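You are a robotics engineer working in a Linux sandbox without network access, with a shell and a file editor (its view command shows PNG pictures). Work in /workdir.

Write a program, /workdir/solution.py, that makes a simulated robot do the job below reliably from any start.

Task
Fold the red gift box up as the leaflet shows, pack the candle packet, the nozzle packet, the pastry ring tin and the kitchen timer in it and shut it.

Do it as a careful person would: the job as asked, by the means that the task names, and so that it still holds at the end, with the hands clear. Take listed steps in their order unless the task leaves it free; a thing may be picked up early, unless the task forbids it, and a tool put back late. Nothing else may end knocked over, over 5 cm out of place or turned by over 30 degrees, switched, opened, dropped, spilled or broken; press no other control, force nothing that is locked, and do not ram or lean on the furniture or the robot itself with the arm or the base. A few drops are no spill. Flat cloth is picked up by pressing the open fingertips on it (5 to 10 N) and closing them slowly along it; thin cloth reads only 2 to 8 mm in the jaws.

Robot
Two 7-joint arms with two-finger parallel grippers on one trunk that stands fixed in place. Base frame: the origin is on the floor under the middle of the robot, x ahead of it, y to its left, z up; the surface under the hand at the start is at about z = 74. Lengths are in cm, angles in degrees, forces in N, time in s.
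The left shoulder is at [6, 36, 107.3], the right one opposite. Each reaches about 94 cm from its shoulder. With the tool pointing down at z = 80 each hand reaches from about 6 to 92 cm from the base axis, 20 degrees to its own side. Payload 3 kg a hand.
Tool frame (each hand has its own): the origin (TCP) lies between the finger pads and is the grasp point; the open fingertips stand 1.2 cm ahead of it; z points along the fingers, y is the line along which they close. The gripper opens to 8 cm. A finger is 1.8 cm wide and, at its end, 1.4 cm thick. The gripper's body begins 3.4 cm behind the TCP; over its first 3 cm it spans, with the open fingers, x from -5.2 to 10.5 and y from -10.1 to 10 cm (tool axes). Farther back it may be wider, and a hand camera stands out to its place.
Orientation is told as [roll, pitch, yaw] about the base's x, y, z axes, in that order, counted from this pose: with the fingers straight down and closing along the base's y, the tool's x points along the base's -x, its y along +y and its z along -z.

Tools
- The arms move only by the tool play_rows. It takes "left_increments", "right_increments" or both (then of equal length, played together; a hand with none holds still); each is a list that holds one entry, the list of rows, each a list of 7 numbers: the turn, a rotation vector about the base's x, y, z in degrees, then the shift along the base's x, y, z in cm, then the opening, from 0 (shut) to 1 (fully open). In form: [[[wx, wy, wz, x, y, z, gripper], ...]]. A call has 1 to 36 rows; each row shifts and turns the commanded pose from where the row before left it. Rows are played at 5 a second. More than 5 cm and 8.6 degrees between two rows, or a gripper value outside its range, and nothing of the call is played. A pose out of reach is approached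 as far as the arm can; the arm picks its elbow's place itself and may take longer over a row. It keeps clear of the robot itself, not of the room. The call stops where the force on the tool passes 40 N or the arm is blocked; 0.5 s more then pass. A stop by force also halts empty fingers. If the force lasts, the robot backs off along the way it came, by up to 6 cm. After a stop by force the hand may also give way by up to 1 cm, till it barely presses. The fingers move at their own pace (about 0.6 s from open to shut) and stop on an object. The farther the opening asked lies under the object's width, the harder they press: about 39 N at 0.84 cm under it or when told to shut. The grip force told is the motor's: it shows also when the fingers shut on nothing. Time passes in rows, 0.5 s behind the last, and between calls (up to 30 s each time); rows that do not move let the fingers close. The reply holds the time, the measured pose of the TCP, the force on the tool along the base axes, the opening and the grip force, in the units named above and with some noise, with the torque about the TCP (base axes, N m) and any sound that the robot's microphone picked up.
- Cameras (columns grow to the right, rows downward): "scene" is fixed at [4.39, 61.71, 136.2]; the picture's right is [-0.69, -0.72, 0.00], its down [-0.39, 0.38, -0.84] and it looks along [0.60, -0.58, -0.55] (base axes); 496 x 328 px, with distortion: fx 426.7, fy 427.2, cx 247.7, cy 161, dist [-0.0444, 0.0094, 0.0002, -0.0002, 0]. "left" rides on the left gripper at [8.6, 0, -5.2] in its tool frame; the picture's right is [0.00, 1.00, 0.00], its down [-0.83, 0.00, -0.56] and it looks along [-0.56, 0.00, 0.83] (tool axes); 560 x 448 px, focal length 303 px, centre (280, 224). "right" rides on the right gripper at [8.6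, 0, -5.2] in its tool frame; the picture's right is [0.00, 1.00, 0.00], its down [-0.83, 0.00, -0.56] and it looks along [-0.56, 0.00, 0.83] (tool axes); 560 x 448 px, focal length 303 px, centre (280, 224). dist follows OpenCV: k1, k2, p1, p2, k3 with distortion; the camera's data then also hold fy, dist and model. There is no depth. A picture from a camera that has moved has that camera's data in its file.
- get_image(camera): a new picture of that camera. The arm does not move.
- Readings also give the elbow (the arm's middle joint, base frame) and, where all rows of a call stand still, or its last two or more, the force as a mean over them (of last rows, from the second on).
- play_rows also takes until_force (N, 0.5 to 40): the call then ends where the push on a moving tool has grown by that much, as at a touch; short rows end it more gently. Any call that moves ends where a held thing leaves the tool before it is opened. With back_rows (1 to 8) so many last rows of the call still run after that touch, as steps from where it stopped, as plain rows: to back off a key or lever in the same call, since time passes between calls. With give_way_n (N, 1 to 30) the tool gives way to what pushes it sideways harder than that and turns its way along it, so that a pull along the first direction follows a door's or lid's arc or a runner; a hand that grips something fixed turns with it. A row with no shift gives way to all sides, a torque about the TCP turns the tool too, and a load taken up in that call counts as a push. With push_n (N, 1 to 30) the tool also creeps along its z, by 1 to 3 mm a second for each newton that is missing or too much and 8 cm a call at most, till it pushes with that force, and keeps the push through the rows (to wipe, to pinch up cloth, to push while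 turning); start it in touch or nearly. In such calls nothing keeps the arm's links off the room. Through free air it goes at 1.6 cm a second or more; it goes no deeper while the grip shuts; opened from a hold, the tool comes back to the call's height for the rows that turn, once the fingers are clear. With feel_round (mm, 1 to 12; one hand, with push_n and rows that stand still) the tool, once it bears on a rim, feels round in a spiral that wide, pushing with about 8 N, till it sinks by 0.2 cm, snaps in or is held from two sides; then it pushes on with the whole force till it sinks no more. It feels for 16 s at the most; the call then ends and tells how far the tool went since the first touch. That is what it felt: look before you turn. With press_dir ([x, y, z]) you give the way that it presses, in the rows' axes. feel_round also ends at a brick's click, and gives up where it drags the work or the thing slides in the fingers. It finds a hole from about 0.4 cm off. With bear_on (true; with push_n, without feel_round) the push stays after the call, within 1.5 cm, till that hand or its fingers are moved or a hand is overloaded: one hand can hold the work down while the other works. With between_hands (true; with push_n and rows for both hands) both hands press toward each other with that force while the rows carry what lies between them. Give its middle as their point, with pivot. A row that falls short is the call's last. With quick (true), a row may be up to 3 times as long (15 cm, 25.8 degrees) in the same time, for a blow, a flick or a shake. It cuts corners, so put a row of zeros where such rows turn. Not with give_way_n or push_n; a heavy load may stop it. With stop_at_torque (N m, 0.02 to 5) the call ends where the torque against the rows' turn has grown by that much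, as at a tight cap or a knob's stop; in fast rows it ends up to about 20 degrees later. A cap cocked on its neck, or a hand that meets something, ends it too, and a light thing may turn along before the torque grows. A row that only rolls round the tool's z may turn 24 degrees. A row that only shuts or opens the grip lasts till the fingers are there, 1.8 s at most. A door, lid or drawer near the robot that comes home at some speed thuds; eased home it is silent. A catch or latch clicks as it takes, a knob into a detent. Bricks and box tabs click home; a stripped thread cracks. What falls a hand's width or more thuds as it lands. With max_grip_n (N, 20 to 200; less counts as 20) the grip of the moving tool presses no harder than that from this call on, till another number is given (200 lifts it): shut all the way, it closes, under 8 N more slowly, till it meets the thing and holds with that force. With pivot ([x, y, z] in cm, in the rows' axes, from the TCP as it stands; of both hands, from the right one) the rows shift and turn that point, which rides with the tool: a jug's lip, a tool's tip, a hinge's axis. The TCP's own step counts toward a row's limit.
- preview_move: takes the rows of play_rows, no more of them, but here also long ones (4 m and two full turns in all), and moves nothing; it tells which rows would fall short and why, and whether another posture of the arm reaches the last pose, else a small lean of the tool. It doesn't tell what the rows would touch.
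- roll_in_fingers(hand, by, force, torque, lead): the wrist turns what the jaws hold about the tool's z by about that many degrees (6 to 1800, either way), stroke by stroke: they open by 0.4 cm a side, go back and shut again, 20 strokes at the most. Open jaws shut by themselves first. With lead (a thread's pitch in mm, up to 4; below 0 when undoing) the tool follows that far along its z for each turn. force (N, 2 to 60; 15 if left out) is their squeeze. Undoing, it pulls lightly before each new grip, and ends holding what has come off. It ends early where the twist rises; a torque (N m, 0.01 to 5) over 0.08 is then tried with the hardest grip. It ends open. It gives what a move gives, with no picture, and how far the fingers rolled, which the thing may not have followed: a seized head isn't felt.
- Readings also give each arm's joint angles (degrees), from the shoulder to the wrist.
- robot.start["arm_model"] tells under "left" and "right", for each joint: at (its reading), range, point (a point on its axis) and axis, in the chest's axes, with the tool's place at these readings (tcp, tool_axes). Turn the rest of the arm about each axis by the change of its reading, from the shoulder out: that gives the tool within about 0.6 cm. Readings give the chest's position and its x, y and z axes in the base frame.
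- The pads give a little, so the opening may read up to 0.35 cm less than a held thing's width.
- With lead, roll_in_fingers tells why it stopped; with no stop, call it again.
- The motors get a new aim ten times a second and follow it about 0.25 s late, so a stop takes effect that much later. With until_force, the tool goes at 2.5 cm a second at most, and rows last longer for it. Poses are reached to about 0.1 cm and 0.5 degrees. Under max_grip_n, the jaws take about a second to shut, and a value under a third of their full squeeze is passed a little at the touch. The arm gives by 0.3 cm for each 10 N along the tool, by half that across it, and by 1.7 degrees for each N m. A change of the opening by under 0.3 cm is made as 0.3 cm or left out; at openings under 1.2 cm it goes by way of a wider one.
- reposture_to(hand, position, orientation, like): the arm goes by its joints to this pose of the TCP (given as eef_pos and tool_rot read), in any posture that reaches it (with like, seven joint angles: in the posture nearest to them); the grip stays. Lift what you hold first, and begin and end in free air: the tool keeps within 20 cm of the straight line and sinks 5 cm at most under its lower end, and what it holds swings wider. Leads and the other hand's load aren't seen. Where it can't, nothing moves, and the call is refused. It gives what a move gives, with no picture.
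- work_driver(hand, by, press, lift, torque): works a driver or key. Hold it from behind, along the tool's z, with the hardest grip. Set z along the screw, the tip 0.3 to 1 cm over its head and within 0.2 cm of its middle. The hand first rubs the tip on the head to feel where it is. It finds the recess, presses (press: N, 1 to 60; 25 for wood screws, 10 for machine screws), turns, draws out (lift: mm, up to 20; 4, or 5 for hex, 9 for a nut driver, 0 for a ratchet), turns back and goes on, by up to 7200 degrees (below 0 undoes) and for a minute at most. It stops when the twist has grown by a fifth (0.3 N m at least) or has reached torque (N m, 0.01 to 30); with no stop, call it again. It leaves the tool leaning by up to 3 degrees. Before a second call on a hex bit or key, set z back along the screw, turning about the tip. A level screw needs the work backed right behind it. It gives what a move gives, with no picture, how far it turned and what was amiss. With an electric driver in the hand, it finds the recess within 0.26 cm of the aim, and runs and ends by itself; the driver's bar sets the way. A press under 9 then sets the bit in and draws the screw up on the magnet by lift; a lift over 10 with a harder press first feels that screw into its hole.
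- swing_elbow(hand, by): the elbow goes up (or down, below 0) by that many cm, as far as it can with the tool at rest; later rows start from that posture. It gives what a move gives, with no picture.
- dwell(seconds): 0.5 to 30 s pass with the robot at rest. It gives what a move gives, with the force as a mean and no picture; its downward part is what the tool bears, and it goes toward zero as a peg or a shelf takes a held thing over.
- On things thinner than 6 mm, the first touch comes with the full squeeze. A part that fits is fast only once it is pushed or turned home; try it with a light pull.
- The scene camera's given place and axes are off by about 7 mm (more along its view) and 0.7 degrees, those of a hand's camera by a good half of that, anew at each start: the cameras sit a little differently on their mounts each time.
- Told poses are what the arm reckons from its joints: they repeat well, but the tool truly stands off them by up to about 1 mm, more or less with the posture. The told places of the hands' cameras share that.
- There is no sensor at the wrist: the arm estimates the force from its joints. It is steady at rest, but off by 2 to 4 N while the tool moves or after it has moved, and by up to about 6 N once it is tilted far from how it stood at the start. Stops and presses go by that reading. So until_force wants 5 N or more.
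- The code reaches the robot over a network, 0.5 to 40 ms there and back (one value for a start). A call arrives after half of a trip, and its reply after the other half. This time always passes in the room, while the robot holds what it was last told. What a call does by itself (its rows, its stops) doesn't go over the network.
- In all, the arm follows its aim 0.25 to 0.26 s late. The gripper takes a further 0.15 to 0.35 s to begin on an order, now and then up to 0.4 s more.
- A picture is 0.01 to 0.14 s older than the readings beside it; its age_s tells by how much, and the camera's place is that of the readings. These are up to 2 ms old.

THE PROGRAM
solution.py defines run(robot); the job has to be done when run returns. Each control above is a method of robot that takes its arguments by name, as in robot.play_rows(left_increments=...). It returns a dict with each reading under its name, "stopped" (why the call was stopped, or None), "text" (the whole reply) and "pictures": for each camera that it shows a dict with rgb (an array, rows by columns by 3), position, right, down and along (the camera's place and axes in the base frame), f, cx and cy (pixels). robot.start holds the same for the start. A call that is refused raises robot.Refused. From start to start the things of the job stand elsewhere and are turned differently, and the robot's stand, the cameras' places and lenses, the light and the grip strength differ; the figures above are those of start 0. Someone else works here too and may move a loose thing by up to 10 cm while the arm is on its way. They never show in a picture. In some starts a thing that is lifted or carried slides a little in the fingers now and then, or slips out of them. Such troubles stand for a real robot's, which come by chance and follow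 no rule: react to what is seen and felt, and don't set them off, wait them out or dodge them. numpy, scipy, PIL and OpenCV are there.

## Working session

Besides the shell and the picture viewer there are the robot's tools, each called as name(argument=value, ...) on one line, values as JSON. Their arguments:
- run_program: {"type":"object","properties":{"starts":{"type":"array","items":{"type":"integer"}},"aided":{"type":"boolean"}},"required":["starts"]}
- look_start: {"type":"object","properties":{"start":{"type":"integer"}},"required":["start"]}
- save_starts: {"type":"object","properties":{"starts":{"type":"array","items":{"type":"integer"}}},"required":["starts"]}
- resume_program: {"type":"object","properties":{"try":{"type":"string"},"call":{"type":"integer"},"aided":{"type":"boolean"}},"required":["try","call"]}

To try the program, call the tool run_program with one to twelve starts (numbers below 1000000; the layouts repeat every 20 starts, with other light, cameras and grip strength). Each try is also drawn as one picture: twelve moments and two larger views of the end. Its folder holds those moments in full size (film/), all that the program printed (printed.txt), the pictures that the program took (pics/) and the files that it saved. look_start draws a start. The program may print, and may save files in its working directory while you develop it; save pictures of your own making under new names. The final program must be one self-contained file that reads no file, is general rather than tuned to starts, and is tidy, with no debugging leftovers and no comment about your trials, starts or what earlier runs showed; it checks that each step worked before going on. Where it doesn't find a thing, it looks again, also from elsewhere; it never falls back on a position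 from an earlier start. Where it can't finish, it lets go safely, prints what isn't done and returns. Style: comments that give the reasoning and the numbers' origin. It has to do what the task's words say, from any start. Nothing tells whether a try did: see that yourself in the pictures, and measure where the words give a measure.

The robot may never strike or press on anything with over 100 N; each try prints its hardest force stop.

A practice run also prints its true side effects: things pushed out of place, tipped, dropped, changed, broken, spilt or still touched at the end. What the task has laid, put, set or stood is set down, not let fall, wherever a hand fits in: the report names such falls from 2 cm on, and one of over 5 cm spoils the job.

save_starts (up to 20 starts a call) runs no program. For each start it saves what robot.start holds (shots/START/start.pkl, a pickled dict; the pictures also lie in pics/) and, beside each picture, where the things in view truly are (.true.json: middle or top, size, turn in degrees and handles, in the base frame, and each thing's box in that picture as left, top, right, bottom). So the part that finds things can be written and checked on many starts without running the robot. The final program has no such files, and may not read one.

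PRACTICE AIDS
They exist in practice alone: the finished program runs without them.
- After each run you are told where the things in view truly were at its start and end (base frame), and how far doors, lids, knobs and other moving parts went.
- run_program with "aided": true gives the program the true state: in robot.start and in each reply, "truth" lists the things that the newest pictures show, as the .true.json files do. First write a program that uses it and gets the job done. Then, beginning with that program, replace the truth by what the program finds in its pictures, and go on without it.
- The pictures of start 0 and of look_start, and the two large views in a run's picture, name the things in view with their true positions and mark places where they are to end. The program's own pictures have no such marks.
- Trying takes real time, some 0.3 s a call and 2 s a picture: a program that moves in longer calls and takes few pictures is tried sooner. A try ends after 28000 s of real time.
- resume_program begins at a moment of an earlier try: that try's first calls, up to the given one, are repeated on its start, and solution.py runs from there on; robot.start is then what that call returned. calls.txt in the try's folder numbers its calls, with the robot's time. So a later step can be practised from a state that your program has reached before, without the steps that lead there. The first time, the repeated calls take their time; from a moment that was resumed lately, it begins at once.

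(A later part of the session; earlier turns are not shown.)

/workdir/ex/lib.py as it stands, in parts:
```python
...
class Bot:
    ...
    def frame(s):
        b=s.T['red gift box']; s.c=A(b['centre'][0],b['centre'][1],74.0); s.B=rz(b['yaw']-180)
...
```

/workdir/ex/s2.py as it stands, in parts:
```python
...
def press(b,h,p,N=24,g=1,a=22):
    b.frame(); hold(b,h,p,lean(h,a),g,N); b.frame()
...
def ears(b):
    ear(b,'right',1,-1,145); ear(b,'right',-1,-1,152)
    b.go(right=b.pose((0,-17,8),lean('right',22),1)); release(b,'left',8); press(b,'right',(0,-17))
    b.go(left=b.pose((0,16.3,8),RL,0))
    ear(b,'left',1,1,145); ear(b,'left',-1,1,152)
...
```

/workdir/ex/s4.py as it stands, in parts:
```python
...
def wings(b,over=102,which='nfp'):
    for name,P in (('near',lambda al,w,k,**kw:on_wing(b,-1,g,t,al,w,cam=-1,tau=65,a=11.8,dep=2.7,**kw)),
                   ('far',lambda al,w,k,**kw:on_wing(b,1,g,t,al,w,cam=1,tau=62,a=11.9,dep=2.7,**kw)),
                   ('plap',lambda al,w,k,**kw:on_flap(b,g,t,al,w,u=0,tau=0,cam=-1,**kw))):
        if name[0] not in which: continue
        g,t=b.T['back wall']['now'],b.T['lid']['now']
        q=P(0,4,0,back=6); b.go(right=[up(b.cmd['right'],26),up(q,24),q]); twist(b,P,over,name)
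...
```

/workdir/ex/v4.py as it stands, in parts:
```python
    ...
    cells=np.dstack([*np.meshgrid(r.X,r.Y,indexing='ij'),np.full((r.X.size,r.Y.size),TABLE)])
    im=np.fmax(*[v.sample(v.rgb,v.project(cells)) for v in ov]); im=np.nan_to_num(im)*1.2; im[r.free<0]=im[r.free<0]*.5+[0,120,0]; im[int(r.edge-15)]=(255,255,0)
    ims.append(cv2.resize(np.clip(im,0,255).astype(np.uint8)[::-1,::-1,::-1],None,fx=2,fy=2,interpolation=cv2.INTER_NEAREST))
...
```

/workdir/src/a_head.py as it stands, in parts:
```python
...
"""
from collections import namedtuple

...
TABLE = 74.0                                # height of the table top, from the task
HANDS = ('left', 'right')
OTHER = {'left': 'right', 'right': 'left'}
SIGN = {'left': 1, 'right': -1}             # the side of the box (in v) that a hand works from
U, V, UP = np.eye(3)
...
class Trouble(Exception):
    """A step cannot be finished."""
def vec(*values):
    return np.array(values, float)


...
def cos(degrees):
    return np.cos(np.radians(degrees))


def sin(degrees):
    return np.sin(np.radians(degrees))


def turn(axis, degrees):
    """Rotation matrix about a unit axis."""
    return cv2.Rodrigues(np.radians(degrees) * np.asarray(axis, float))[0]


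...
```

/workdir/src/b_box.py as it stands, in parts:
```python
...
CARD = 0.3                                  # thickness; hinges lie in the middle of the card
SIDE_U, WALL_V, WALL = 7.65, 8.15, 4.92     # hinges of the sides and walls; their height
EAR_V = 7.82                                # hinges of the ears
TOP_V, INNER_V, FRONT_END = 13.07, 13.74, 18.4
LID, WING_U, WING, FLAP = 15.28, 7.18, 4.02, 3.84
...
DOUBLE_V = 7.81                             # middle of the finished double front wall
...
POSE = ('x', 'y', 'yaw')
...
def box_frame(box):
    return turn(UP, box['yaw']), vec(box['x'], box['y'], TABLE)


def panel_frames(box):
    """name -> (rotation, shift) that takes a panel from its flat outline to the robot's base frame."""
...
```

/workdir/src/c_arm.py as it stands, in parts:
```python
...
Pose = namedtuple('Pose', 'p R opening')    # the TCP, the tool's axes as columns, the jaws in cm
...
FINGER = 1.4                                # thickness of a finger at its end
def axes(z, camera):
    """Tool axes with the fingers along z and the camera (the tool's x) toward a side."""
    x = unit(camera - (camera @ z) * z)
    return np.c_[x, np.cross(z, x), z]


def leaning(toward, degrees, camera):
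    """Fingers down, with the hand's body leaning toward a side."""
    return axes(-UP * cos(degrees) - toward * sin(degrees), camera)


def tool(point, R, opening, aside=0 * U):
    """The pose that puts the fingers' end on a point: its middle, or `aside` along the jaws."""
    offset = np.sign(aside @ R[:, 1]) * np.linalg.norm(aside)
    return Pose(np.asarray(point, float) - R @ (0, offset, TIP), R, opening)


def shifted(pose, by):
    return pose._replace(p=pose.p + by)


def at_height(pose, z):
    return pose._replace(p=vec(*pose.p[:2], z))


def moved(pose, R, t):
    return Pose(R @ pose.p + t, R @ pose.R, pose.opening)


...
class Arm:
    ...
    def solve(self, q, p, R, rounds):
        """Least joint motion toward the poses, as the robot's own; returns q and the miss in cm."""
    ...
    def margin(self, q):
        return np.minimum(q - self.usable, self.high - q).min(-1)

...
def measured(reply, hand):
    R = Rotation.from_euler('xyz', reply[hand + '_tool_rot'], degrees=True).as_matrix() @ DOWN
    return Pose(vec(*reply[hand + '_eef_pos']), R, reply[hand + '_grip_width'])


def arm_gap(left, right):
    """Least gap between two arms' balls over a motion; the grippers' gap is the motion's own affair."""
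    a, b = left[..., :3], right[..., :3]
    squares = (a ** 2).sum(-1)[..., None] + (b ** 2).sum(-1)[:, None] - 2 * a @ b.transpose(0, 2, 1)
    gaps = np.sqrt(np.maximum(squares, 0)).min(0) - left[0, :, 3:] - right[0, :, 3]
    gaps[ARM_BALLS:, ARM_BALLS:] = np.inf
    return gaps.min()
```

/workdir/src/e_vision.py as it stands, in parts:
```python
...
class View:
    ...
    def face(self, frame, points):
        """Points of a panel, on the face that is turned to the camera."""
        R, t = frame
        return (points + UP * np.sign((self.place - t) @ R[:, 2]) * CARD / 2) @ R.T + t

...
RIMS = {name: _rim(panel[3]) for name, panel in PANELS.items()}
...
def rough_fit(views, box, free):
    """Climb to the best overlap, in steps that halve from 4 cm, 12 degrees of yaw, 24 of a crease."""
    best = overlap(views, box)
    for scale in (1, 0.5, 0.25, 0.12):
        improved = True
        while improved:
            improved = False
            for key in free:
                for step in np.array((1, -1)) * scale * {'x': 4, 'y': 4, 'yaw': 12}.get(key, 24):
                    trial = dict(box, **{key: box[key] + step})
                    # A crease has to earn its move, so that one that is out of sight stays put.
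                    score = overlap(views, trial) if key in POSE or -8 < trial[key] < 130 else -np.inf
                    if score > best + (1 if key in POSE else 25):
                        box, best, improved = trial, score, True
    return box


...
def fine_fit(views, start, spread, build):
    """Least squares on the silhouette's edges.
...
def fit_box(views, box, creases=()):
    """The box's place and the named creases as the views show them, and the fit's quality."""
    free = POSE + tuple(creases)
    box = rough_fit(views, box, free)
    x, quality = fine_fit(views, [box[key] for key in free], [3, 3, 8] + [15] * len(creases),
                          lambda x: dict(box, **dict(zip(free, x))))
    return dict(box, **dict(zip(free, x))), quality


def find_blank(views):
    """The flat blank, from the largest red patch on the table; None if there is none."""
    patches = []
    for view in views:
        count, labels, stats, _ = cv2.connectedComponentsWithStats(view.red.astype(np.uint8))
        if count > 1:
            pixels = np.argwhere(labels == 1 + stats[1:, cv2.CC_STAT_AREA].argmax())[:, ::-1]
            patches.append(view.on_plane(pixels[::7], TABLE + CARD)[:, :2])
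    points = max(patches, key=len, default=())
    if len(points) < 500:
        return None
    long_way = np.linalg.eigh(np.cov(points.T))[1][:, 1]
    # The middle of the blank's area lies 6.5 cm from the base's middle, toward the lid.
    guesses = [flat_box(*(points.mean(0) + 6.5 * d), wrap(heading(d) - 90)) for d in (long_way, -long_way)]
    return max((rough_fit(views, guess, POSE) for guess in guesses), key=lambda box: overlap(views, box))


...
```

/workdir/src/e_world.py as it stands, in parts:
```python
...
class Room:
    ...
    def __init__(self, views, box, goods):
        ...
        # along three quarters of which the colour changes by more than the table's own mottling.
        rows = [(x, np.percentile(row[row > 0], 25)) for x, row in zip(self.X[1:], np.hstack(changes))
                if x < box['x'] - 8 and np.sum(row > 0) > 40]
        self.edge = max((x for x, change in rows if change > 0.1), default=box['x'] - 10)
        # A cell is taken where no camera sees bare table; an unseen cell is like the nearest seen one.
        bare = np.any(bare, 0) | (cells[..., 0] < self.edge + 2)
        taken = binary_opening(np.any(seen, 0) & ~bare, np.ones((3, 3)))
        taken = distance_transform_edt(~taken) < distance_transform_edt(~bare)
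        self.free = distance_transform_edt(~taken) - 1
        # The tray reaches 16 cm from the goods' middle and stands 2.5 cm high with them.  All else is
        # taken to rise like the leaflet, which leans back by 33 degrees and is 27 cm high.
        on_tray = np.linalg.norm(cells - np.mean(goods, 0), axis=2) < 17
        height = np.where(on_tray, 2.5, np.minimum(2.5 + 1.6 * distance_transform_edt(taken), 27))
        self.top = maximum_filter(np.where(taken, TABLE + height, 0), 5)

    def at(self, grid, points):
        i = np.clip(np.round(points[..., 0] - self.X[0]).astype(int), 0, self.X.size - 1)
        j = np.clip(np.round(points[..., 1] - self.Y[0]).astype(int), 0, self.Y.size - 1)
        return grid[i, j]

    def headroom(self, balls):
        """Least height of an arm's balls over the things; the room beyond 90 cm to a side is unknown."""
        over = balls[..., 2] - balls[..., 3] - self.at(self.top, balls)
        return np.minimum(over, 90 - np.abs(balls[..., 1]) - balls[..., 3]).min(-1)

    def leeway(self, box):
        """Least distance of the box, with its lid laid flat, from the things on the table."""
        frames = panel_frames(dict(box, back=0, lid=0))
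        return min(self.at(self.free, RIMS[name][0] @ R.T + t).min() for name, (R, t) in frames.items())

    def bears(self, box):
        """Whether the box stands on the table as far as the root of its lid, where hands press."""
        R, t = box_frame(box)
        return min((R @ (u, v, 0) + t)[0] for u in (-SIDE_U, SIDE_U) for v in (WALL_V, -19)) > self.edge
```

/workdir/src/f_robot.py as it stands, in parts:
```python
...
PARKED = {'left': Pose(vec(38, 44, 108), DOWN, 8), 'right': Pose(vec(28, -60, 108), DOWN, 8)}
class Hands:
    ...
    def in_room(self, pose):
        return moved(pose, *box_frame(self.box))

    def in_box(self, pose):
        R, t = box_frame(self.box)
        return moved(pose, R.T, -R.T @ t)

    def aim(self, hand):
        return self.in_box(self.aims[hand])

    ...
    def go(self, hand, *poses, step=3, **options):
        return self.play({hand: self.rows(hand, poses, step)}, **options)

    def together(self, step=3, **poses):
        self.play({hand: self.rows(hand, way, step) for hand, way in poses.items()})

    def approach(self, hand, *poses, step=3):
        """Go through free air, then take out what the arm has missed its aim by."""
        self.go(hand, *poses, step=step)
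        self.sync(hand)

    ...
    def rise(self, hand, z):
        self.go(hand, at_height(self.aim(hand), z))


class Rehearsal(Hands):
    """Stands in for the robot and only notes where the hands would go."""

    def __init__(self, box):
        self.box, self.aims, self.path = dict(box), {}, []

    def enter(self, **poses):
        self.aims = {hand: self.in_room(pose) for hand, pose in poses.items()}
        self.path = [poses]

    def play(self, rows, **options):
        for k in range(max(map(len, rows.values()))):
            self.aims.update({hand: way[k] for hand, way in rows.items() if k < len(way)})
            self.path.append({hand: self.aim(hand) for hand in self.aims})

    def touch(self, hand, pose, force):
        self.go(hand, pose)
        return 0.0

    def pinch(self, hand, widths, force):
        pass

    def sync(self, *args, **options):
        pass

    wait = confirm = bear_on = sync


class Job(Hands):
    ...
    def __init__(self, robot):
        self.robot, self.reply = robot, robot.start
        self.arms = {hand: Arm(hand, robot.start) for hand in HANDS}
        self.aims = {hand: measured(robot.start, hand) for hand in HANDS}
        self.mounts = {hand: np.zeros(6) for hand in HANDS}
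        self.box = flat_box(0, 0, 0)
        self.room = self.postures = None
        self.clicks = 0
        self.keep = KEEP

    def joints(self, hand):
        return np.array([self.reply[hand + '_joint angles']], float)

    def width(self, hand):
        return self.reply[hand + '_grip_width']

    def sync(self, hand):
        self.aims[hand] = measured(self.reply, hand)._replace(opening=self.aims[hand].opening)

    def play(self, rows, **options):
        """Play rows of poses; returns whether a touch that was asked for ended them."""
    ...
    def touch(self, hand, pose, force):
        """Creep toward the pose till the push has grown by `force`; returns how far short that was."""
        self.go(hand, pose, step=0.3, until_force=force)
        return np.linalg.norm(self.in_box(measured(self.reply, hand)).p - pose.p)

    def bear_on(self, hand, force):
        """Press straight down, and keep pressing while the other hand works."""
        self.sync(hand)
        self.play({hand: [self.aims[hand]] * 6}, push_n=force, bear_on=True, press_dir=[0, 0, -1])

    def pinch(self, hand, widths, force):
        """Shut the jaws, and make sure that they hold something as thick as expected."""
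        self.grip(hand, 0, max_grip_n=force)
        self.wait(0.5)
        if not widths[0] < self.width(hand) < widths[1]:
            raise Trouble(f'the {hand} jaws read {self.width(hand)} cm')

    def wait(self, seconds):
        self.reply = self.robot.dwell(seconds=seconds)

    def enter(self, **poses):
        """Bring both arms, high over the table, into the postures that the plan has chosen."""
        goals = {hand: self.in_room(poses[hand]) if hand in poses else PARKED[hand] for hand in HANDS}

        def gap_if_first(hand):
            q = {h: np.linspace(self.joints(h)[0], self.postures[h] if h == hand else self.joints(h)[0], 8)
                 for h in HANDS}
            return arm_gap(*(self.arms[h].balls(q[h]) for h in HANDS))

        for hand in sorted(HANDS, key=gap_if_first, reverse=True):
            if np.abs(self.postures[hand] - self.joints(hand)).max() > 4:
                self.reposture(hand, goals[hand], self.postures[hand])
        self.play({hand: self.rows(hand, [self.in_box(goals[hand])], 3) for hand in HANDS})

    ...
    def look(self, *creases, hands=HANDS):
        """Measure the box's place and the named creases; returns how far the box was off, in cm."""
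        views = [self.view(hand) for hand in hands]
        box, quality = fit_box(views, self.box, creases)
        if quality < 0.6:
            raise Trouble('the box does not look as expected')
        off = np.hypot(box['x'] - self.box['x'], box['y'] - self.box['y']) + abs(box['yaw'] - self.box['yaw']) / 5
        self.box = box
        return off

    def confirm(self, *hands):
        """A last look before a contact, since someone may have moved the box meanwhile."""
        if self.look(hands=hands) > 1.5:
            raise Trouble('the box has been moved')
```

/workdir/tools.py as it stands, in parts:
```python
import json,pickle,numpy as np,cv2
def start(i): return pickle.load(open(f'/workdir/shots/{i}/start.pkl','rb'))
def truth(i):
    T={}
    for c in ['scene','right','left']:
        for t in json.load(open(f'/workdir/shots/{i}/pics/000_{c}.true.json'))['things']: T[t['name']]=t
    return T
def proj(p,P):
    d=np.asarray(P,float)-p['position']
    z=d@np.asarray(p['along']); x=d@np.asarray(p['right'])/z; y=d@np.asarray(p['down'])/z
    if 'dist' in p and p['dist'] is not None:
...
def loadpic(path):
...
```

```bash
cd /workdir; python - <<'E'
s=open('/workdir/src/e_world.py').read()
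a=s.index("        self.free = distance")
s=s[:a]+'''        # The tray reaches 16 cm from the goods' middle and stands 2.5 cm high with them.  All else is
        # taken to rise like the leaflet, which leans back by 33 degrees and is 27 cm high.
        on_tray = np.linalg.norm(cells - np.mean(goods, 0), axis=2) < 18
        height = np.where(on_tray, 2.5, np.minimum(1 + 1.6 * distance_transform_edt(taken), 27))
        self.distances = distance_transform_edt(~(taken[..., None] & (np.arange(45) < height[..., None])))

    def distance(self, points):
        """From the nearest thing; the map errs by about 1 cm on the safe side."""
        cells = np.moveaxis(points - (self.X[0], self.Y[0], TABLE), -1, 0)
        return map_coordinates(self.distances, cells, order=1, mode='nearest')

    def clearance(self, balls):
        """Of an arm's balls from the things, and from the unknown room beyond 90 cm to either side."""
        return (np.minimum(self.distance(balls[..., :3]), 90 - np.abs(balls[..., 1])) - balls[..., 3]).min()

    def leeway(self, box):
        """Least distance of the box, with its lid laid flat, from the things on the table."""
        frames = panel_frames(dict(box, back=0, lid=0))
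        return self.distance(np.vstack([RIMS[name][0][::3] @ R.T + t for name, (R, t) in frames.items()])).min()

    def bears(self, box):
        """Whether the box stands on the table as far as the root of its lid, where hands press."""
        R, t = box_frame(box)
        return min((R @ (u, v, 0) + t)[0] for u in (-SIDE_U, SIDE_U) for v in (WALL_V, -19)) > self.edge
'''
open('/workdir/src/e_world.py','w').write(s)
s=open('/workdir/src/a_head.py').read().replace('maximum_filter','map_coordinates'); open('/workdir/src/a_head.py','w').write(s)
s=open('/workdir/src/e_vision.py').read()
s=s.replace("""                for step in np.array((1, -1)) * scale * {'x': 4, 'y': 4, 'yaw': 12}.get(key, 24):
""","""                strides = (1, -1) if key in POSE or scale < 1 else (1, -1, 2, -2, 3, -3)
                for step in np.array(strides) * scale * {'x': 4, 'y': 4, 'yaw': 12}.get(key, 24):
""")
a=s.index("    free = POSE + tuple(creases)"); b=s.index("def find_blank")
s=s[:a]+'''    box = rough_fit(views, box, POSE + tuple(creases))
    # The other creases may have crept by a degree or two.
    spread = [{'x': 3, 'y': 3, 'yaw': 8}.get(key, 15 if key in creases else 1) for key in box]
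    x, quality = fine_fit(views, list(box.values()), spread, lambda x: dict(zip(box, x)))
    return dict(zip(box, x)), quality


'''+s[b:]
open('/workdir/src/e_vision.py','w').write(s)
E
sed -i 's/r.free<0/r.distances[...,0]<=0/g' ex/v4.py; python ex/v4.py | cut -c1-60 | head -3
cat > src/g_plan.py <<'E'


# ---------------------------------------------------------------------------------------------
# Planning: where the box has to lie for a motion, and in which postures the arms begin it
# ---------------------------------------------------------------------------------------------
# A plan's score is the least of: the gap between the arms in cm, the gap to the things on the
# table plus 2.5 cm, and a third of the joints' margin in degrees.  The robot itself refuses rows
# where the modelled gap between the arms comes to about 1 cm.
AMPLE, LEAST = 4.0, 1.5
Plan = namedtuple('Plan', 'score place variant postures')


def rehearse(box, motion, variant):
    """The hands' poses along a motion, about 3 cm or 12 degrees apart."""
    rehearsal = Rehearsal(box)
    motion(rehearsal, **variant)
    path = rehearsal.path[:1]
    for poses in rehearsal.path:
        if any(np.linalg.norm(p.p - path[-1][hand].p) + 10 * np.linalg.norm(p.R - path[-1][hand].R) > 2.9
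               for hand, p in poses.items()):
            path.append(poses)
    return path


def ways(job, hand, path, places):
    """For each place, an arm's best ways along the path, as (score, cost, first posture, balls)."""
    arm, now = job.arms[hand], job.joints(hand)
    goals = [[moved(poses[hand], *box_frame(place)) if hand in poses else PARKED[hand] for place in places]
             for poses in path]
    p, R = (np.array([[pose[k] for pose in row] for row in goals]) for k in (0, 1))
    seeds = np.vstack([now, np.random.default_rng(0).uniform(arm.low + 20, arm.high - 20, (89, 7))])
    which = np.repeat(np.arange(len(places)), len(seeds))
    q, miss = arm.solve(np.tile(seeds, (len(places), 1)), p[0, which], R[0, which], 25)
    useful = np.flatnonzero((miss < 0.2) & (arm.margin(q) > 3 * LEAST))
    useful = useful[np.unique(np.c_[which, np.round(q / 25)][useful], axis=0, return_index=True)[1]]
    q, which = q[useful], which[useful]
    track, score = [], np.full(len(q), AMPLE)
    for t in range(len(path)):
        if t == 0 or not np.array_equal(p[t, 0], p[t - 1, 0]) or not np.array_equal(R[t, 0], R[t - 1, 0]):
            q, miss = arm.solve(q, p[t, which], R[t, which], 2)
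            elbow = arm.frames(q)[:, 3, :3, 3]          # to stay high and ahead of the trunk
            score = np.min([score, np.where(miss < 0.3, arm.margin(q) / 3, -miss),
                            elbow[:, 2] - TABLE - 20, elbow[:, 0] + 4], 0)
        track.append(q)
    track = np.stack(track, 1)
    cost = np.abs(track[:, 0] - now).sum(1) / 1000      # of equals, the nearest posture wins
    elbows = arm.frames(track[:, 0])[:, 3, :3, 3]
    chosen = [[] for _ in places]
    for i in np.argsort(cost - score):
        others = chosen[which[i]]
        if score[i] > LEAST and len(others) < 6 and all(np.linalg.norm(elbows[i] - elbows[j]) > 5 for j in others):
            others.append(i)
    return [[(min(score[i], job.room.clearance(balls) + 2.5), cost[i], track[i, 0], balls)
             for i in indices for balls in [arm.balls(track[i])]] for indices in chosen]


def best_plan(job, motion, variants, places):
    """Earlier variants and nearer places are preferred.  The score is 0 if nothing can be done."""
    best, merit = Plan(0, None, None, None), 0
    for rank, variant in enumerate(variants):
        if merit > AMPLE - 0.5:
            break
        path = rehearse(job.box, motion, variant)
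        for place, lefts, rights in zip(places, *(ways(job, hand, path, places) for hand in HANDS)):
            effort = (rank / 10 + np.hypot(place['x'] - job.box['x'], place['y'] - job.box['y']) / 60
                      + abs(place['yaw'] - job.box['yaw']) / 200)
            for left, right in product(lefts, rights):
                score, cost = min(left[0], right[0]), left[1] + right[1] + effort
                if score > LEAST and score - cost > merit:
                    score = min(score, arm_gap(left[3], right[3]))
                    if score > LEAST and score - cost > merit:
                        best, merit = Plan(score, place, variant, dict(left=left[2], right=right[2])), score - cost
    return best


def free_places(job):
    """Places to which the box can be slid without meeting a thing or leaving the table."""
    places = [dict(job.box, x=job.room.edge + x, y=y, yaw=yaw)
              for x in range(9, 28, 3) for y in range(-38, -7, 4) for yaw in range(-45, 76, 15)]
    tightest = min(job.room.leeway(job.box), 1.5) - 0.5

    def reachable(place):
        return all(job.room.leeway({key: old + k * (place[key] - old) for key, old in job.box.items()}) >= tightest
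                   for k in (0.2, 0.4, 0.6, 0.8))

    return [place for place in places if job.room.bears(place) and job.room.leeway(place) > 2 and reachable(place)]


def perform(job, motion, variants=({},)):
    """Play a motion where the box lies."""
    plan = best_plan(job, motion, variants, [job.box])
    if plan.score < LEAST:
        raise Trouble(f'the arms cannot reach for {motion.__name__}')
    job.postures = plan.postures
    motion(job, **plan.variant)


def make_room(job, motion, variants=({},)):
    """Slide the box to a better place for a motion, unless it lies well enough."""
    here = best_plan(job, motion, variants, [job.box]).score if job.room.bears(job.box) else 0
    if here < AMPLE - 1:
        plan = best_plan(job, motion, variants, free_places(job))
        if plan.score > here + 0.5:
            perform(job, slide_box, options(place=[plan.place], lean=(0, 20), camera=(1, -1), hand=HANDS[::-1]))
            inspect(job)


def options(**choices):
    """Every combination of the choices, as variants for a motion."""
    return [dict(zip(choices, values)) for values in product(*choices.values())]
E
sed -i 's/^from collections import namedtuple$/from collections import namedtuple\nfrom itertools import product/' src/a_head.py
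cat > src/h_tray.py <<'E'


# ---------------------------------------------------------------------------------------------
# Motions for the sides, the ears and the front wall
# ---------------------------------------------------------------------------------------------
# A crease that is held bent for some seconds keeps about KEEP of what lay beyond its first
# SPRING degrees, so a panel that is to stand upright has to be bent to about 150 degrees.
KEEP, SPRING, SOAK = 0.6, 6, 5
SIDE = {'near': -1, 'far': 1}               # the sign of u
HIGH = 26                                   # height at which motions begin and end


def across(hand, lean=0):
    """Jaws along u, camera and body turned away from the other hand."""
    return leaning(SIGN[hand] * V, lean, SIGN[hand] * V)


# From here the two cameras see the whole box, each from one end.
WATCH = {'left': tool((0, 14, HIGH), across('left', 10), 8), 'right': tool((0, -26, HIGH), across('right', 10), 8)}


def watch(job):
    job.enter(**WATCH)


def leave(job):
    job.together(**{hand: [at_height(job.aim(hand), max(HIGH, job.aim(hand).p[2]))] for hand in job.busy})


def let_go(job, hand):
    """A hand that bears on the card has to leave it by 2 cm in the first row."""
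    job.approach(hand, shifted(job.aim(hand), 2 * UP))


def hold_down(job, hand, pose, force=24):
    """Pin the card with the hand in this pose, so that the other hand's push cannot shift it."""
    job.approach(hand, shifted(pose, 1.2 * UP))
    job.touch(hand, shifted(pose, -0.8 * UP), 6)
    job.bear_on(hand, pose, force)


class Edge(namedtuple('Edge', 'hinge out length upright')):
    """A panel as one hand works on it: a point under the hinge, the direction and the distance to
    the free edge, and the tool's axes.  Fingers are placed at `r` from the hinge and height `z`."""

    def finger(self, r, z, tilt, opening, aside):
        R = turn(np.cross(UP, self.out), tilt) @ self.upright
        return tool(self.hinge + r * self.out + z * UP, R, opening, aside * self.out)

    def back(self, r, z, tilt=-1):
        """The back of the shut fingers, on the side that faces the hinge."""
        return self.finger(r, z, tilt, 0, -FINGER)

    def pad(self, r, z, tilt=0):
        """The pad of the outer finger of the open hand."""
        return self.finger(r, z, tilt, 8, 4)


def prise(job, hand, edge, bite):
    """Raise a flat panel by a few degrees, since no fingertip gets under the card as it lies.

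    The fingers stand on the table and push `bite` cm into the edge, which loads the arm like a
    spring with about 10 N; friction then carries the edge up with them.
    """
    length = edge.length
    job.approach(hand, edge.back(length - 3, 8), edge.back(length - 3, 1.2))
    # The arm's height is only good to a millimetre, so it is taken from a touch on the card.
    card = job.touch(hand, edge.back(length - 3, -0.3), 5) - 0.3
    job.expect(abs(card - CARD) < 0.35, 'the card is not felt where it should lie')
    z = card - CARD - 0.12
    job.approach(hand, edge.back(length - 3, 1), edge.back(length + 0.55, 1), edge.back(length + 0.55, z + 0.4),
                 step=1.5)
    job.go(hand, edge.back(length + 0.45, z), edge.back(length - bite, z), step=0.25)
    job.go(hand, *[edge.back(length * cos(a) - bite, z + 0.96 * length * sin(a))
                   for a in (1, 2, 4, 7, 10, 13, 16, 19, 22, 24)])
    job.wait(3)
    job.go(hand, edge.back(length - 0.4, 0.19 * length), edge.back(length + 0.2, 0.8),
           edge.back(length + 0.8, 0.7), edge.back(length + 0.8, 3), step=0.5)


def scoop(job, hand, edge, arc):
    """Catch the slightly raised edge with a finger pad and take it along (r, z, tilt) points."""
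    length = edge.length
    job.approach(hand, *[edge.pad(length + 0.8, 3, 2.6)] * 3, edge.pad(length + 0.7, 0.2, 2.6), step=2)
    job.go(hand, edge.pad(length + 0.4, 0.2, 2.6), edge.pad(length - 0.45, 0.2, 2.6), step=0.25)
    job.go(hand, *[edge.pad(*point) for point in arc])
    job.wait(2)


def overbend(job, hand, edge, now, peak):
    """Push a half-raised panel over to `peak` degrees, hold it there and let it come back."""
    length, half = edge.length, CARD / 2

    def at(a):
        # Up to the vertical the pad pushes the edge; beyond, the finger's end pushes the face.
        if a <= 85:
            return edge.pad(length * cos(a) + half * sin(a), half + length * sin(a) - 0.9)
        r = length - 0.85
        return edge.pad(r * cos(a) + half * sin(a), half + r * sin(a) - half * cos(a))

    now = np.clip(now, 15, 85)
    job.approach(hand, edge.pad(length + 0.7, 8), edge.pad(length + 0.7, length * sin(now) - 0.75))
    job.go(hand, at(now), step=0.5)
    job.go(hand, *map(at, np.arange(now, 90, 5.5)), *map(at, np.linspace(90, peak, 13)))
    job.wait(SOAK)
    job.go(hand, *map(at, np.linspace(peak, 70, 9)))
    job.go(hand, edge.pad(2.8, 6), edge.pad(2.8, 8), step=2)


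def lift_side(job, side, worker, lean, bite):
    """One hand pins the base while the other lifts a side to about 55 degrees."""
    s, holder = SIDE[side], OTHER[worker]
    edge = Edge(vec(s * SIDE_U, 6 * SIGN[worker], 0), s * U, WALL, across(worker))
    # The gripper's body is 20 cm wide and lower than a wall, so it has to miss a side that stands.
    beside = job.box['far side' if side == 'near' else 'near side'] > 15
    pin = tool((2.9 * s * beside, 2.5 * SIGN[holder], CARD), across(holder, lean), 6 if beside else 8)
    job.enter(**WATCH)
    job.together(**{holder: [shifted(pin, 9 * UP + 3 * SIGN[holder] * V)], worker: [edge.back(2, 12)]})
    job.confirm(worker)
    job.go(holder, shifted(pin, 6 * UP))
    hold_down(job, holder, pin)
    prise(job, worker, edge, bite)
    scoop(job, worker, edge, [(WALL * cos(a) - np.interp(a, (25, 55), (0.5, 0.3)), WALL * sin(a) - 0.4, 2.6)
                              for a in (9, 12, 15, 18, 22, 26, 30, 35, 40, 45, 50, 55)])
    job.go(worker, edge.pad(3.9, 2.9), edge.pad(5.5, 2.6), edge.pad(5.5, 8), step=1)
    let_go(job, holder)
    leave(job)


def pin_end(job, holder, lean, worker_pose):
    """Pin the flat front or the lid, just clear of the ears that stick out along it."""
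    pin = tool((0, 16.2 * SIGN[holder], CARD), across(holder, lean), 8)
    job.enter(**WATCH)
    job.together(**{holder: [shifted(pin, 8 * UP)], OTHER[holder]: [worker_pose]})
    job.confirm(OTHER[holder])
    hold_down(job, holder, pin)


def stand_side(job, side, worker, lean, peak):
    """The push acts near the pinning hand, so that it does not swing the blank round."""
    edge = Edge(vec(SIDE[side] * SIDE_U, -5 * SIGN[worker], 0), SIDE[side] * U, WALL, across(worker))
    pin_end(job, OTHER[worker], lean, shifted(edge.pad(5.6, 14), 8 * SIGN[worker] * V))
    overbend(job, worker, edge, job.box[side + ' side'], peak)
    let_go(job, OTHER[worker])
    leave(job)


def fold_ears(job, worker, lean, tilt, peaks):
    """Shut fingers walk round each ear's hinge at the worker's end of the box."""
    f, R = SIGN[worker], across(worker, tilt)

    def at(s, a, z=3.5, gap=0.0):
        along, normal = vec(-s * sin(a), f * cos(a), 0), vec(s * cos(a), f * sin(a), 0)
        # The fingers' end is 2.8 by 1.86 cm; its leading corner meets the ear 3.9 cm from the hinge.
        corner = np.tanh(4 * normal) * (FINGER + 0.3, 0.93, 0)
        reach = np.abs(normal) @ (FINGER + 0.3, 0.93, 0)
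        return tool(vec(s * SIDE_U, f * EAR_V, z) + (3.9 + corner @ along / 2) * along
                    + (CARD / 2 + reach + gap) * normal, R, 0)

    pin_end(job, OTHER[worker], lean, tool((0, 14 * f, 14), R, 0))
    for side, peak in peaks.items():
        s = SIDE[side]
        job.approach(worker, at(s, -8, 8, 1.2), at(s, -8, gap=1.2))
        job.go(worker, *[at(s, a) for a in np.linspace(-5, peak, 20)])
        job.wait(SOAK)
        job.go(worker, *[at(s, a) for a in np.linspace(peak, 70, 8)], at(s, 70, 5.5), at(s, 70, 8))
    let_go(job, OTHER[worker])
    leave(job)


def slide_box(job, place, hand, camera, lean):
    """Pinch the near side, which stands from the first fold on, and slide the box over the table."""
    R = leaning(SIGN[hand] * V, lean, camera * SIGN[hand] * V)
    grip = tool((-SIDE_U, 0, 2.9), R, 3.6)
    job.enter(**{hand: at_height(shifted(grip, 6 * SIGN[hand] * V), HIGH)})
    job.go(hand, shifted(grip, 12 * UP))
    job.confirm(hand)
    job.approach(hand, shifted(grip, 4 * UP), shifted(grip, -0.15 * U))
    job.go(hand, grip)
    job.pinch(hand, (0.1, 0.7), 20)
    R_box, t_box = box_frame(job.box)
    R_new, t_new = box_frame(place)
    job.go(hand, moved(shifted(grip._replace(opening=0), 0.05 * UP), R_box.T @ R_new, R_box.T @ (t_new - t_box)),
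           step=1.5)
    job.grip(hand, 3.2)
    job.rise(hand, HIGH)
    job.box.update({key: place[key] for key in POSE})


def pin_by_palm(job, lean, worker_pose):
    """With the sides up, the right gripper's body bears on their top edges, mid-way along."""
    palm = tool((0, -2.6, 1.1), across('right', lean), 0)
    job.enter(left=at_height(worker_pose, HIGH), right=WATCH['right'])
    job.together(left=[worker_pose], right=[shifted(palm, 10 * UP - 4 * V)])
    job.confirm('left', 'right')
    job.go('right', shifted(palm, 6 * UP))
    hold_down(job, 'right', palm, 22)


def lift_front(job, camera, lean, bite):
    """Lift the front's three panels by their free edge; they curl as they come up."""
    edge = Edge(WALL_V * V, V, FRONT_END - WALL_V, axes(-UP, camera * U))
    pin_by_palm(job, lean, edge.back(7, 12))
    prise(job, 'left', edge, bite)
    scoop(job, 'left', edge, [(r * cos(a), r * sin(a) - 0.6, np.interp(a, (25, 60), (2.6, 20)))
                              for a in (7, 10, 13, 16, 20, 24, *range(28, 66, 4))
                              for r in [np.interp(a, (4, 20, 40, 70), (9.85, 9.6, 9.4, 9.3))]])
    job.go('left', edge.pad(5.85, 7, 20), edge.pad(8.85, 4.5, 10), edge.pad(10.6, 4.5), edge.pad(10.6, 9), step=1)
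    let_go(job, 'right')
    leave(job)


def front_edge(box):
    """Where the front's free edge is, in the box's frame."""
    R, t = panel_frames(dict(box, x=0, y=0, yaw=0))['inner']
    return R @ (FRONT_END * V) + t - TABLE * UP


def close_front(job, camera, lean):
    """Stand the front wall, roll the inner wall over the ears and press its tabs home.

    The fingers work over one tab, 5 cm from the middle, where they miss the other hand's bracket.
    """
    edge = Edge(vec(5 * camera, WALL_V, 0), V, FRONT_END - WALL_V, axes(-UP, camera * U))

    def over_top(f, tilt=20):
        """On the inner wall, 4 cm from the standing wall's top and f degrees from the vertical."""
        return edge.back(-0.25 - 4 * sin(f) + 0.15 * cos(f), 5.2 + 4 * cos(f) + 0.15 * sin(f), tilt)

    def jaws(inner, width, z, tilt=0, squeeze=0.0):
        pose = edge.finger(inner + width / 2 - WALL_V, z, tilt, width, 0)
        return pose._replace(opening=max(0, width - squeeze))

    under = min(3.6, front_edge(job.box)[2] - 0.9)
    pin_by_palm(job, lean, edge.back(10.6, 12, 20))
    job.approach('left', edge.back(10.6, under, 20), step=2)
    job.go('left', *[edge.back(r * cos(a), 0.15 + r * sin(a), 20) for a in range(int(under * 6.7), 106, 4)
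                     for r in [np.interp(a, (24, 100), (9.0, 8.6))]], step=0.8)
    job.go('left', *[over_top(f) for f in range(40, 71, 6)])
    # The push is now downward, so the palm may leave; it would be in the opening fingers' way.
    palm = job.aim('right')
    job.approach('right', *[shifted(palm, vec(0, *by)) for by in ((-1, 2), (-3.2, 4.6), (-12, 6))], step=2.6)
    job.go('left', *map(over_top, np.linspace(70, 88, 6), np.linspace(20, 0, 6)))
    # The jaws open till the outer finger has passed the wall, then close the two walls together.
    job.go('left', *[jaws(5.3 - 0.6 * k, 4 * k, 5.5) for k in np.linspace(0, 1, 10)], max_grip_n=200)
    curl = []
    for f in range(96, 137, 5):
        r = np.interp(f, (90, 150), (2.8, 3.4))
        inner = 7.48 - r * sin(f) + 0.15 * cos(f)
        curl.append(jaws(inner, np.interp(f, (96, 130), (8.7, 8.35)) - inner, 5.07 + r * cos(f) + 0.15 * sin(f)))
    job.go('left', *curl)
    # The tabs scrape over the base on their last 20 degrees.  That takes a pinch as low as the
    # gripper's body allows, with the inner finger the lower one.
    job.go('left', jaws(5, 3.5, 1.45, -5), step=0.3)
    job.go('left', *[jaws(8.5 - w, w, 1.4, -5, 0.9) for w in np.linspace(3.5, 1.2, 10)])
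    job.grip('left', 0)
    job.sync('left')
    # With the jaws loose, the gripper's body presses the wall's top down and the tabs into the slots.
    job.approach('left', *[jaws(job.aim('left').p[1] - 1.2, 1.7, 1.0)] * 3)
    job.touch('left', shifted(job.aim('left'), -1.4 * UP), 22)
    job.go('left', shifted(job.aim('left'), 0.5 * UP))
    job.grip('left', 4)
    leave(job)
E
cat > src/i_lid.py <<'E'


# ---------------------------------------------------------------------------------------------
# Motions for the back wall and the lid
# ---------------------------------------------------------------------------------------------
def lid_frame(back, lid):
    """The lid's hinge, the direction to its free end and the normal of its inner face."""
    total = back + lid
    return (vec(0, -WALL_V - WALL * cos(back), CARD / 2 + WALL * sin(back)),
            vec(0, -cos(total), sin(total)), vec(0, sin(total), cos(total)))


def front_grip(camera, lean):
    """Jaws open round the top of the double front wall; the body leans away from the camera."""
    return Pose(vec(0, DOUBLE_V, 3.7), leaning(-camera * U, lean, camera * U), 4)


def take(job, hand, grip, widths):
    """Go in along the fingers and pinch a wall."""
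    job.approach(hand, shifted(grip, -6 * grip.R[:, 2]), grip)
    job.pinch(hand, widths, 30)


def give_up(job, hand):
    job.grip(hand, 4)
    job.go(hand, shifted(job.aim(hand), -6 * job.aim(hand).R[:, 2]), step=2)


def roll_tray(job, hand, camera, lean):
    """Fold the back crease by rolling the tray onto its back wall; the lid stays on the table."""
    grip = front_grip(camera, lean)
    hinge = vec(0, -WALL_V, CARD / 2)

    def rolled(degrees):
        R = turn(U, degrees)
        return moved(grip._replace(opening=0), R, hinge - R @ hinge - 0.12 * UP)

    job.enter(**{hand: at_height(shifted(grip, -6 * grip.R[:, 2]), HIGH)})
    job.go(hand, at_height(job.aim(hand), 17))
    job.confirm(hand)
    take(job, hand, grip, (0.6, 1.4))
    job.go(hand, *map(rolled, np.linspace(0, 91, 23)))
    job.wait(SOAK)
    job.go(hand, *map(rolled, np.linspace(91, 0, 20)))
    give_up(job, hand)
    leave(job)


def twist_tab(job, name, camera, lean, holder_camera):
    """The left hand holds the tray while the right pinches a wing or the flap and turns it in.

    The fingers allow about 100 degrees before they meet the lid, of which some 55 stay.
    """
    hinge, along, normal = lid_frame(job.box['back'], job.box['lid'])
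    if name == 'flap':
        hinge, out, toward = hinge + LID * along, along, -U
    else:
        out = SIDE[name.split()[0]] * U
        hinge, toward = hinge + WING_U * out + 11.8 * along, along

    def at(a, opening=0):
        radial = cos(a) * out + sin(a) * normal
        z = -cos(lean) * radial - sin(lean) * toward
        return Pose(hinge + 2.75 * radial, axes(z, camera * (sin(lean) * radial - cos(lean) * toward)), opening)

    hold, now = front_grip(holder_camera, 0), job.box[name]
    ready = shifted(at(now, 4), -6 * at(now).R[:, 2])
    job.enter(left=at_height(hold, HIGH), right=at_height(ready, HIGH))
    job.together(left=[at_height(hold, 17)], right=[ready])
    job.confirm('left', 'right')
    take(job, 'left', hold, (0.6, 1.4))
    take(job, 'right', at(now, 4), (0.1, 0.7))
    job.go('right', *map(at, np.linspace(now, 102, 22)))
    job.wait(4)
    job.go('right', *map(at, np.linspace(102, 52, 10)))
    give_up(job, 'right')
    give_up(job, 'left')
    leave(job)


def stand_wings(job, tilt, peaks):
    """The left hand pins the lid's root on the table while the right overbends the wings.

    Leaning by 30 degrees, the left gripper also keeps the tray from tipping up.  Its fingers stay
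    within 3.2 cm of the middle, which the wings do not reach.
    """
    def root(a):
        return tool(vec(0, -WALL_V, CARD / 2) + turn(U, -a) @ (0, -6.9, 0.6), across('left', 30), 3.6)

    above = job.box['back'] + 20
    job.enter(left=at_height(root(above), HIGH), right=WATCH['right'])
    job.go('left', at_height(root(above), 16))
    job.confirm('right')
    job.approach('left', root(above))
    job.go('left', *map(root, np.arange(above, 3, -4)))
    job.touch('left', shifted(root(0), -0.8 * UP), 8)
    job.bear_on('left', shifted(root(0), -0.45 * UP), 24)
    for side, peak in peaks.items():
        edge = Edge(vec(SIDE[side] * WING_U, -23.6, 0), SIDE[side] * U, WING, across('right', tilt))
        overbend(job, 'right', edge, job.box[side + ' wing'], peak)
    job.go('right', WATCH['right'])
    let_go(job, 'left')
    job.go('left', root(45), at_height(root(45), 14), step=1)
    leave(job)


def lid_at(total):
    """The lid's frame as it is pushed over: the back wall rises first, till it meets the ears."""
    back = total if total < 60 else np.interp(total, (60, 75, 100, 114), (60, 71, 86, 90))
    return lid_frame(back, total - back)


def shut_lid(job):
    """The right hand raises the lid from behind and presses it down; the left tucks the flap in."""
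    def finger(point, lean, opening=8, depth=1.0):
        """The right hand's front finger on a point: with its back (depth 1) or its pad (0)."""
        return tool(point, leaning(-V, lean, -U), opening, (opening / 2 + depth * FINGER) * V)

    def on_lid(total, distance, lean=28, opening=8, depth=1.0):
        hinge, along, normal = lid_at(total)
        return finger(hinge + distance * along - CARD / 2 * normal, lean, opening, depth)

    def lifting(total):
        if total > 60:
            return on_lid(total, LID - 1.5, 30, np.interp(total, (70, 110), (0, 8)))
        pose = on_lid(total, LID, 30, 0)    # the lid's end rides on the slanting finger
        return shifted(pose, np.interp(total, (34, 55), (0.7, 1.5)) * pose.R[:, 2])

    def on_ridge(total, lean=0):
        """Pressing straight down on the flap's hinge, so that the box does not slide."""
        hinge, along, _ = lid_at(total)
        return finger(hinge + LID * along + CARD / 2 * UP, lean, depth=0.5)

    def backing(gape):
        """The front finger on the lid, `gape` degrees from shut, and the rear one behind the back wall."""
        reach = 8 * cos(28) - 0.2
        return finger((0, -WALL_V + reach, 5.23 + reach * np.tan(np.radians(gape))), 28, depth=0)

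    def nudging(v, z):
        pose = tool((0, v, z), across('left', 35), 0)
        return shifted(pose, 0.9 * pose.R[:, 0])

    hold = tool((-SIDE_U, 3.5, 3.2), across('left', 35), 3)
    total = job.box['back'] + job.box['lid']
    behind = shifted(lifting(total), -5 * V)
    job.enter(left=at_height(shifted(hold, 10 * V), HIGH), right=at_height(behind, HIGH))
    job.together(left=[shifted(hold, -14 * hold.R[:, 2])], right=[at_height(behind, max(behind.p[2], 18))])
    job.confirm('left', 'right')
    take(job, 'left', hold, (0.1, 0.7))
    job.approach('right', behind, shifted(lifting(total), -V))
    job.go('right', *map(lifting, np.append(np.arange(total, 124, 4), 124)))
    job.go('right', on_lid(124, 14.5, 10), on_lid(124, 15.2, 0), on_ridge(124), step=0.7)
    give_up(job, 'left')
    job.go('left', nudging(20, 10))
    # The wings enter the tray on the way to 143 degrees.  Then the finger slides back along the
    # lid, slanting so that it does not drag the box, and clears the flap for the left hand.
    job.go('right', *map(on_ridge, np.linspace(124, 143, 14)))
    job.go('right', *[on_ridge(143, lean) for lean in np.linspace(0, 29, 8)])
    job.go('right', on_lid(143, LID), on_lid(143, 8.9), step=0.5)
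    job.go('right', *[on_lid(total, 8.9) for total in np.linspace(143, 152, 5)],
           *[on_lid(total, 7.5, depth=0) for total in np.linspace(152, 160, 5)], backing(18))
    job.approach('left', nudging(12, 8))
    job.go('left', nudging(10.5, 7.6), nudging(8.5, 6.9), nudging(6.8, 6.7), step=0.4)
    job.together(left=[nudging(6.95, 6.45)], right=[backing(12)], step=0.15)
    job.go('left', nudging(9, 6.8), nudging(12, 12), step=1)
    job.touch('right', backing(-1), 25)
    job.wait(SOAK)
    job.go('right', shifted(job.aim('right'), vec(0, -2, 5)), step=1)
    leave(job)
E
python - <<'E'
s=open('/workdir/src/f_robot.py').read()
s=s.replace("        self.path = [poses]\n","        self.path, self.busy = [poses], list(poses)\n")
s=s.replace("    wait = confirm = bear_on = sync","    wait = confirm = bear_on = expect = sync")
s=s.replace("        self.room = self.postures = None\n","        self.room = self.postures = None\n        self.busy, self.pinching = [], set()\n")
s=s.replace('''    def bear_on(self, hand, force):
        """Press straight down, and keep pressing while the other hand works."""
        self.sync(hand)
        self.play({hand: [self.aims[hand]] * 6}, push_n=force, bear_on=True, press_dir=[0, 0, -1])
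''','''    def expect(self, condition, complaint):
        if not condition:
            raise Trouble(complaint)

    def bear_on(self, hand, pose, force):
        """Press straight down at about this pose, and keep pressing while the other hand works."""
        self.sync(hand)
        self.play({hand: [self.aims[hand]] * 6}, push_n=force, bear_on=True, press_dir=[0, 0, -1])
        self.expect(np.linalg.norm(self.aim(hand).p - pose.p) < 0.8, f'the {hand} hand has not come to rest on the card')
''')
s=s.replace("""        if not widths[0] < self.width(hand) < widths[1]:
            raise Trouble(f'the {hand} jaws read {self.width(hand)} cm')
""","""        self.expect(widths[0] < self.width(hand) < widths[1], f'the {hand} jaws read {self.width(hand)} cm')
""")
s=s.replace("""        if quality < 0.6:
            raise Trouble('the box does not look as expected')
""","""        self.expect(quality > 0.6, 'the box does not look as expected')
""")
s=s.replace("""        if self.look(hands=hands) > 1.5:
            raise Trouble('the box has been moved')
""","""        self.expect(self.look(hands=hands) < 1.5, 'the box has been moved')
""")
s=s.replace("""        goals = {hand: self.in_room(poses""","""        self.busy = list(poses)
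        goals = {hand: self.in_room(poses""")
s=s.replace("""        self.go(hand, pose, step=0.3, until_force=force)
        return np.linalg.norm(self.in_box(measured(self.reply, hand)).p - pose.p)""","""        self.go(hand, pose, step=0.25, until_force=force)
        self.sync(hand)
        return np.linalg.norm(self.aim(hand).p - pose.p)""")
s=s.replace("self.busy, self.pinching = [], set()","self.busy = []")
open('/workdir/src/f_robot.py','w').write(s)
E
```

```text
0 [-0.16  0.02 -0.17] q1.00 edge 45.0 lee 1.9 True  | [-0.04
1 [-0.06  0.08 -0.72] q1.00 edge 30.0 lee 2.3 True  | [0.11 
2 [-0.01 -0.1  -0.02] q1.00 edge 40.0 lee 2.7 True  | [-0.04
```

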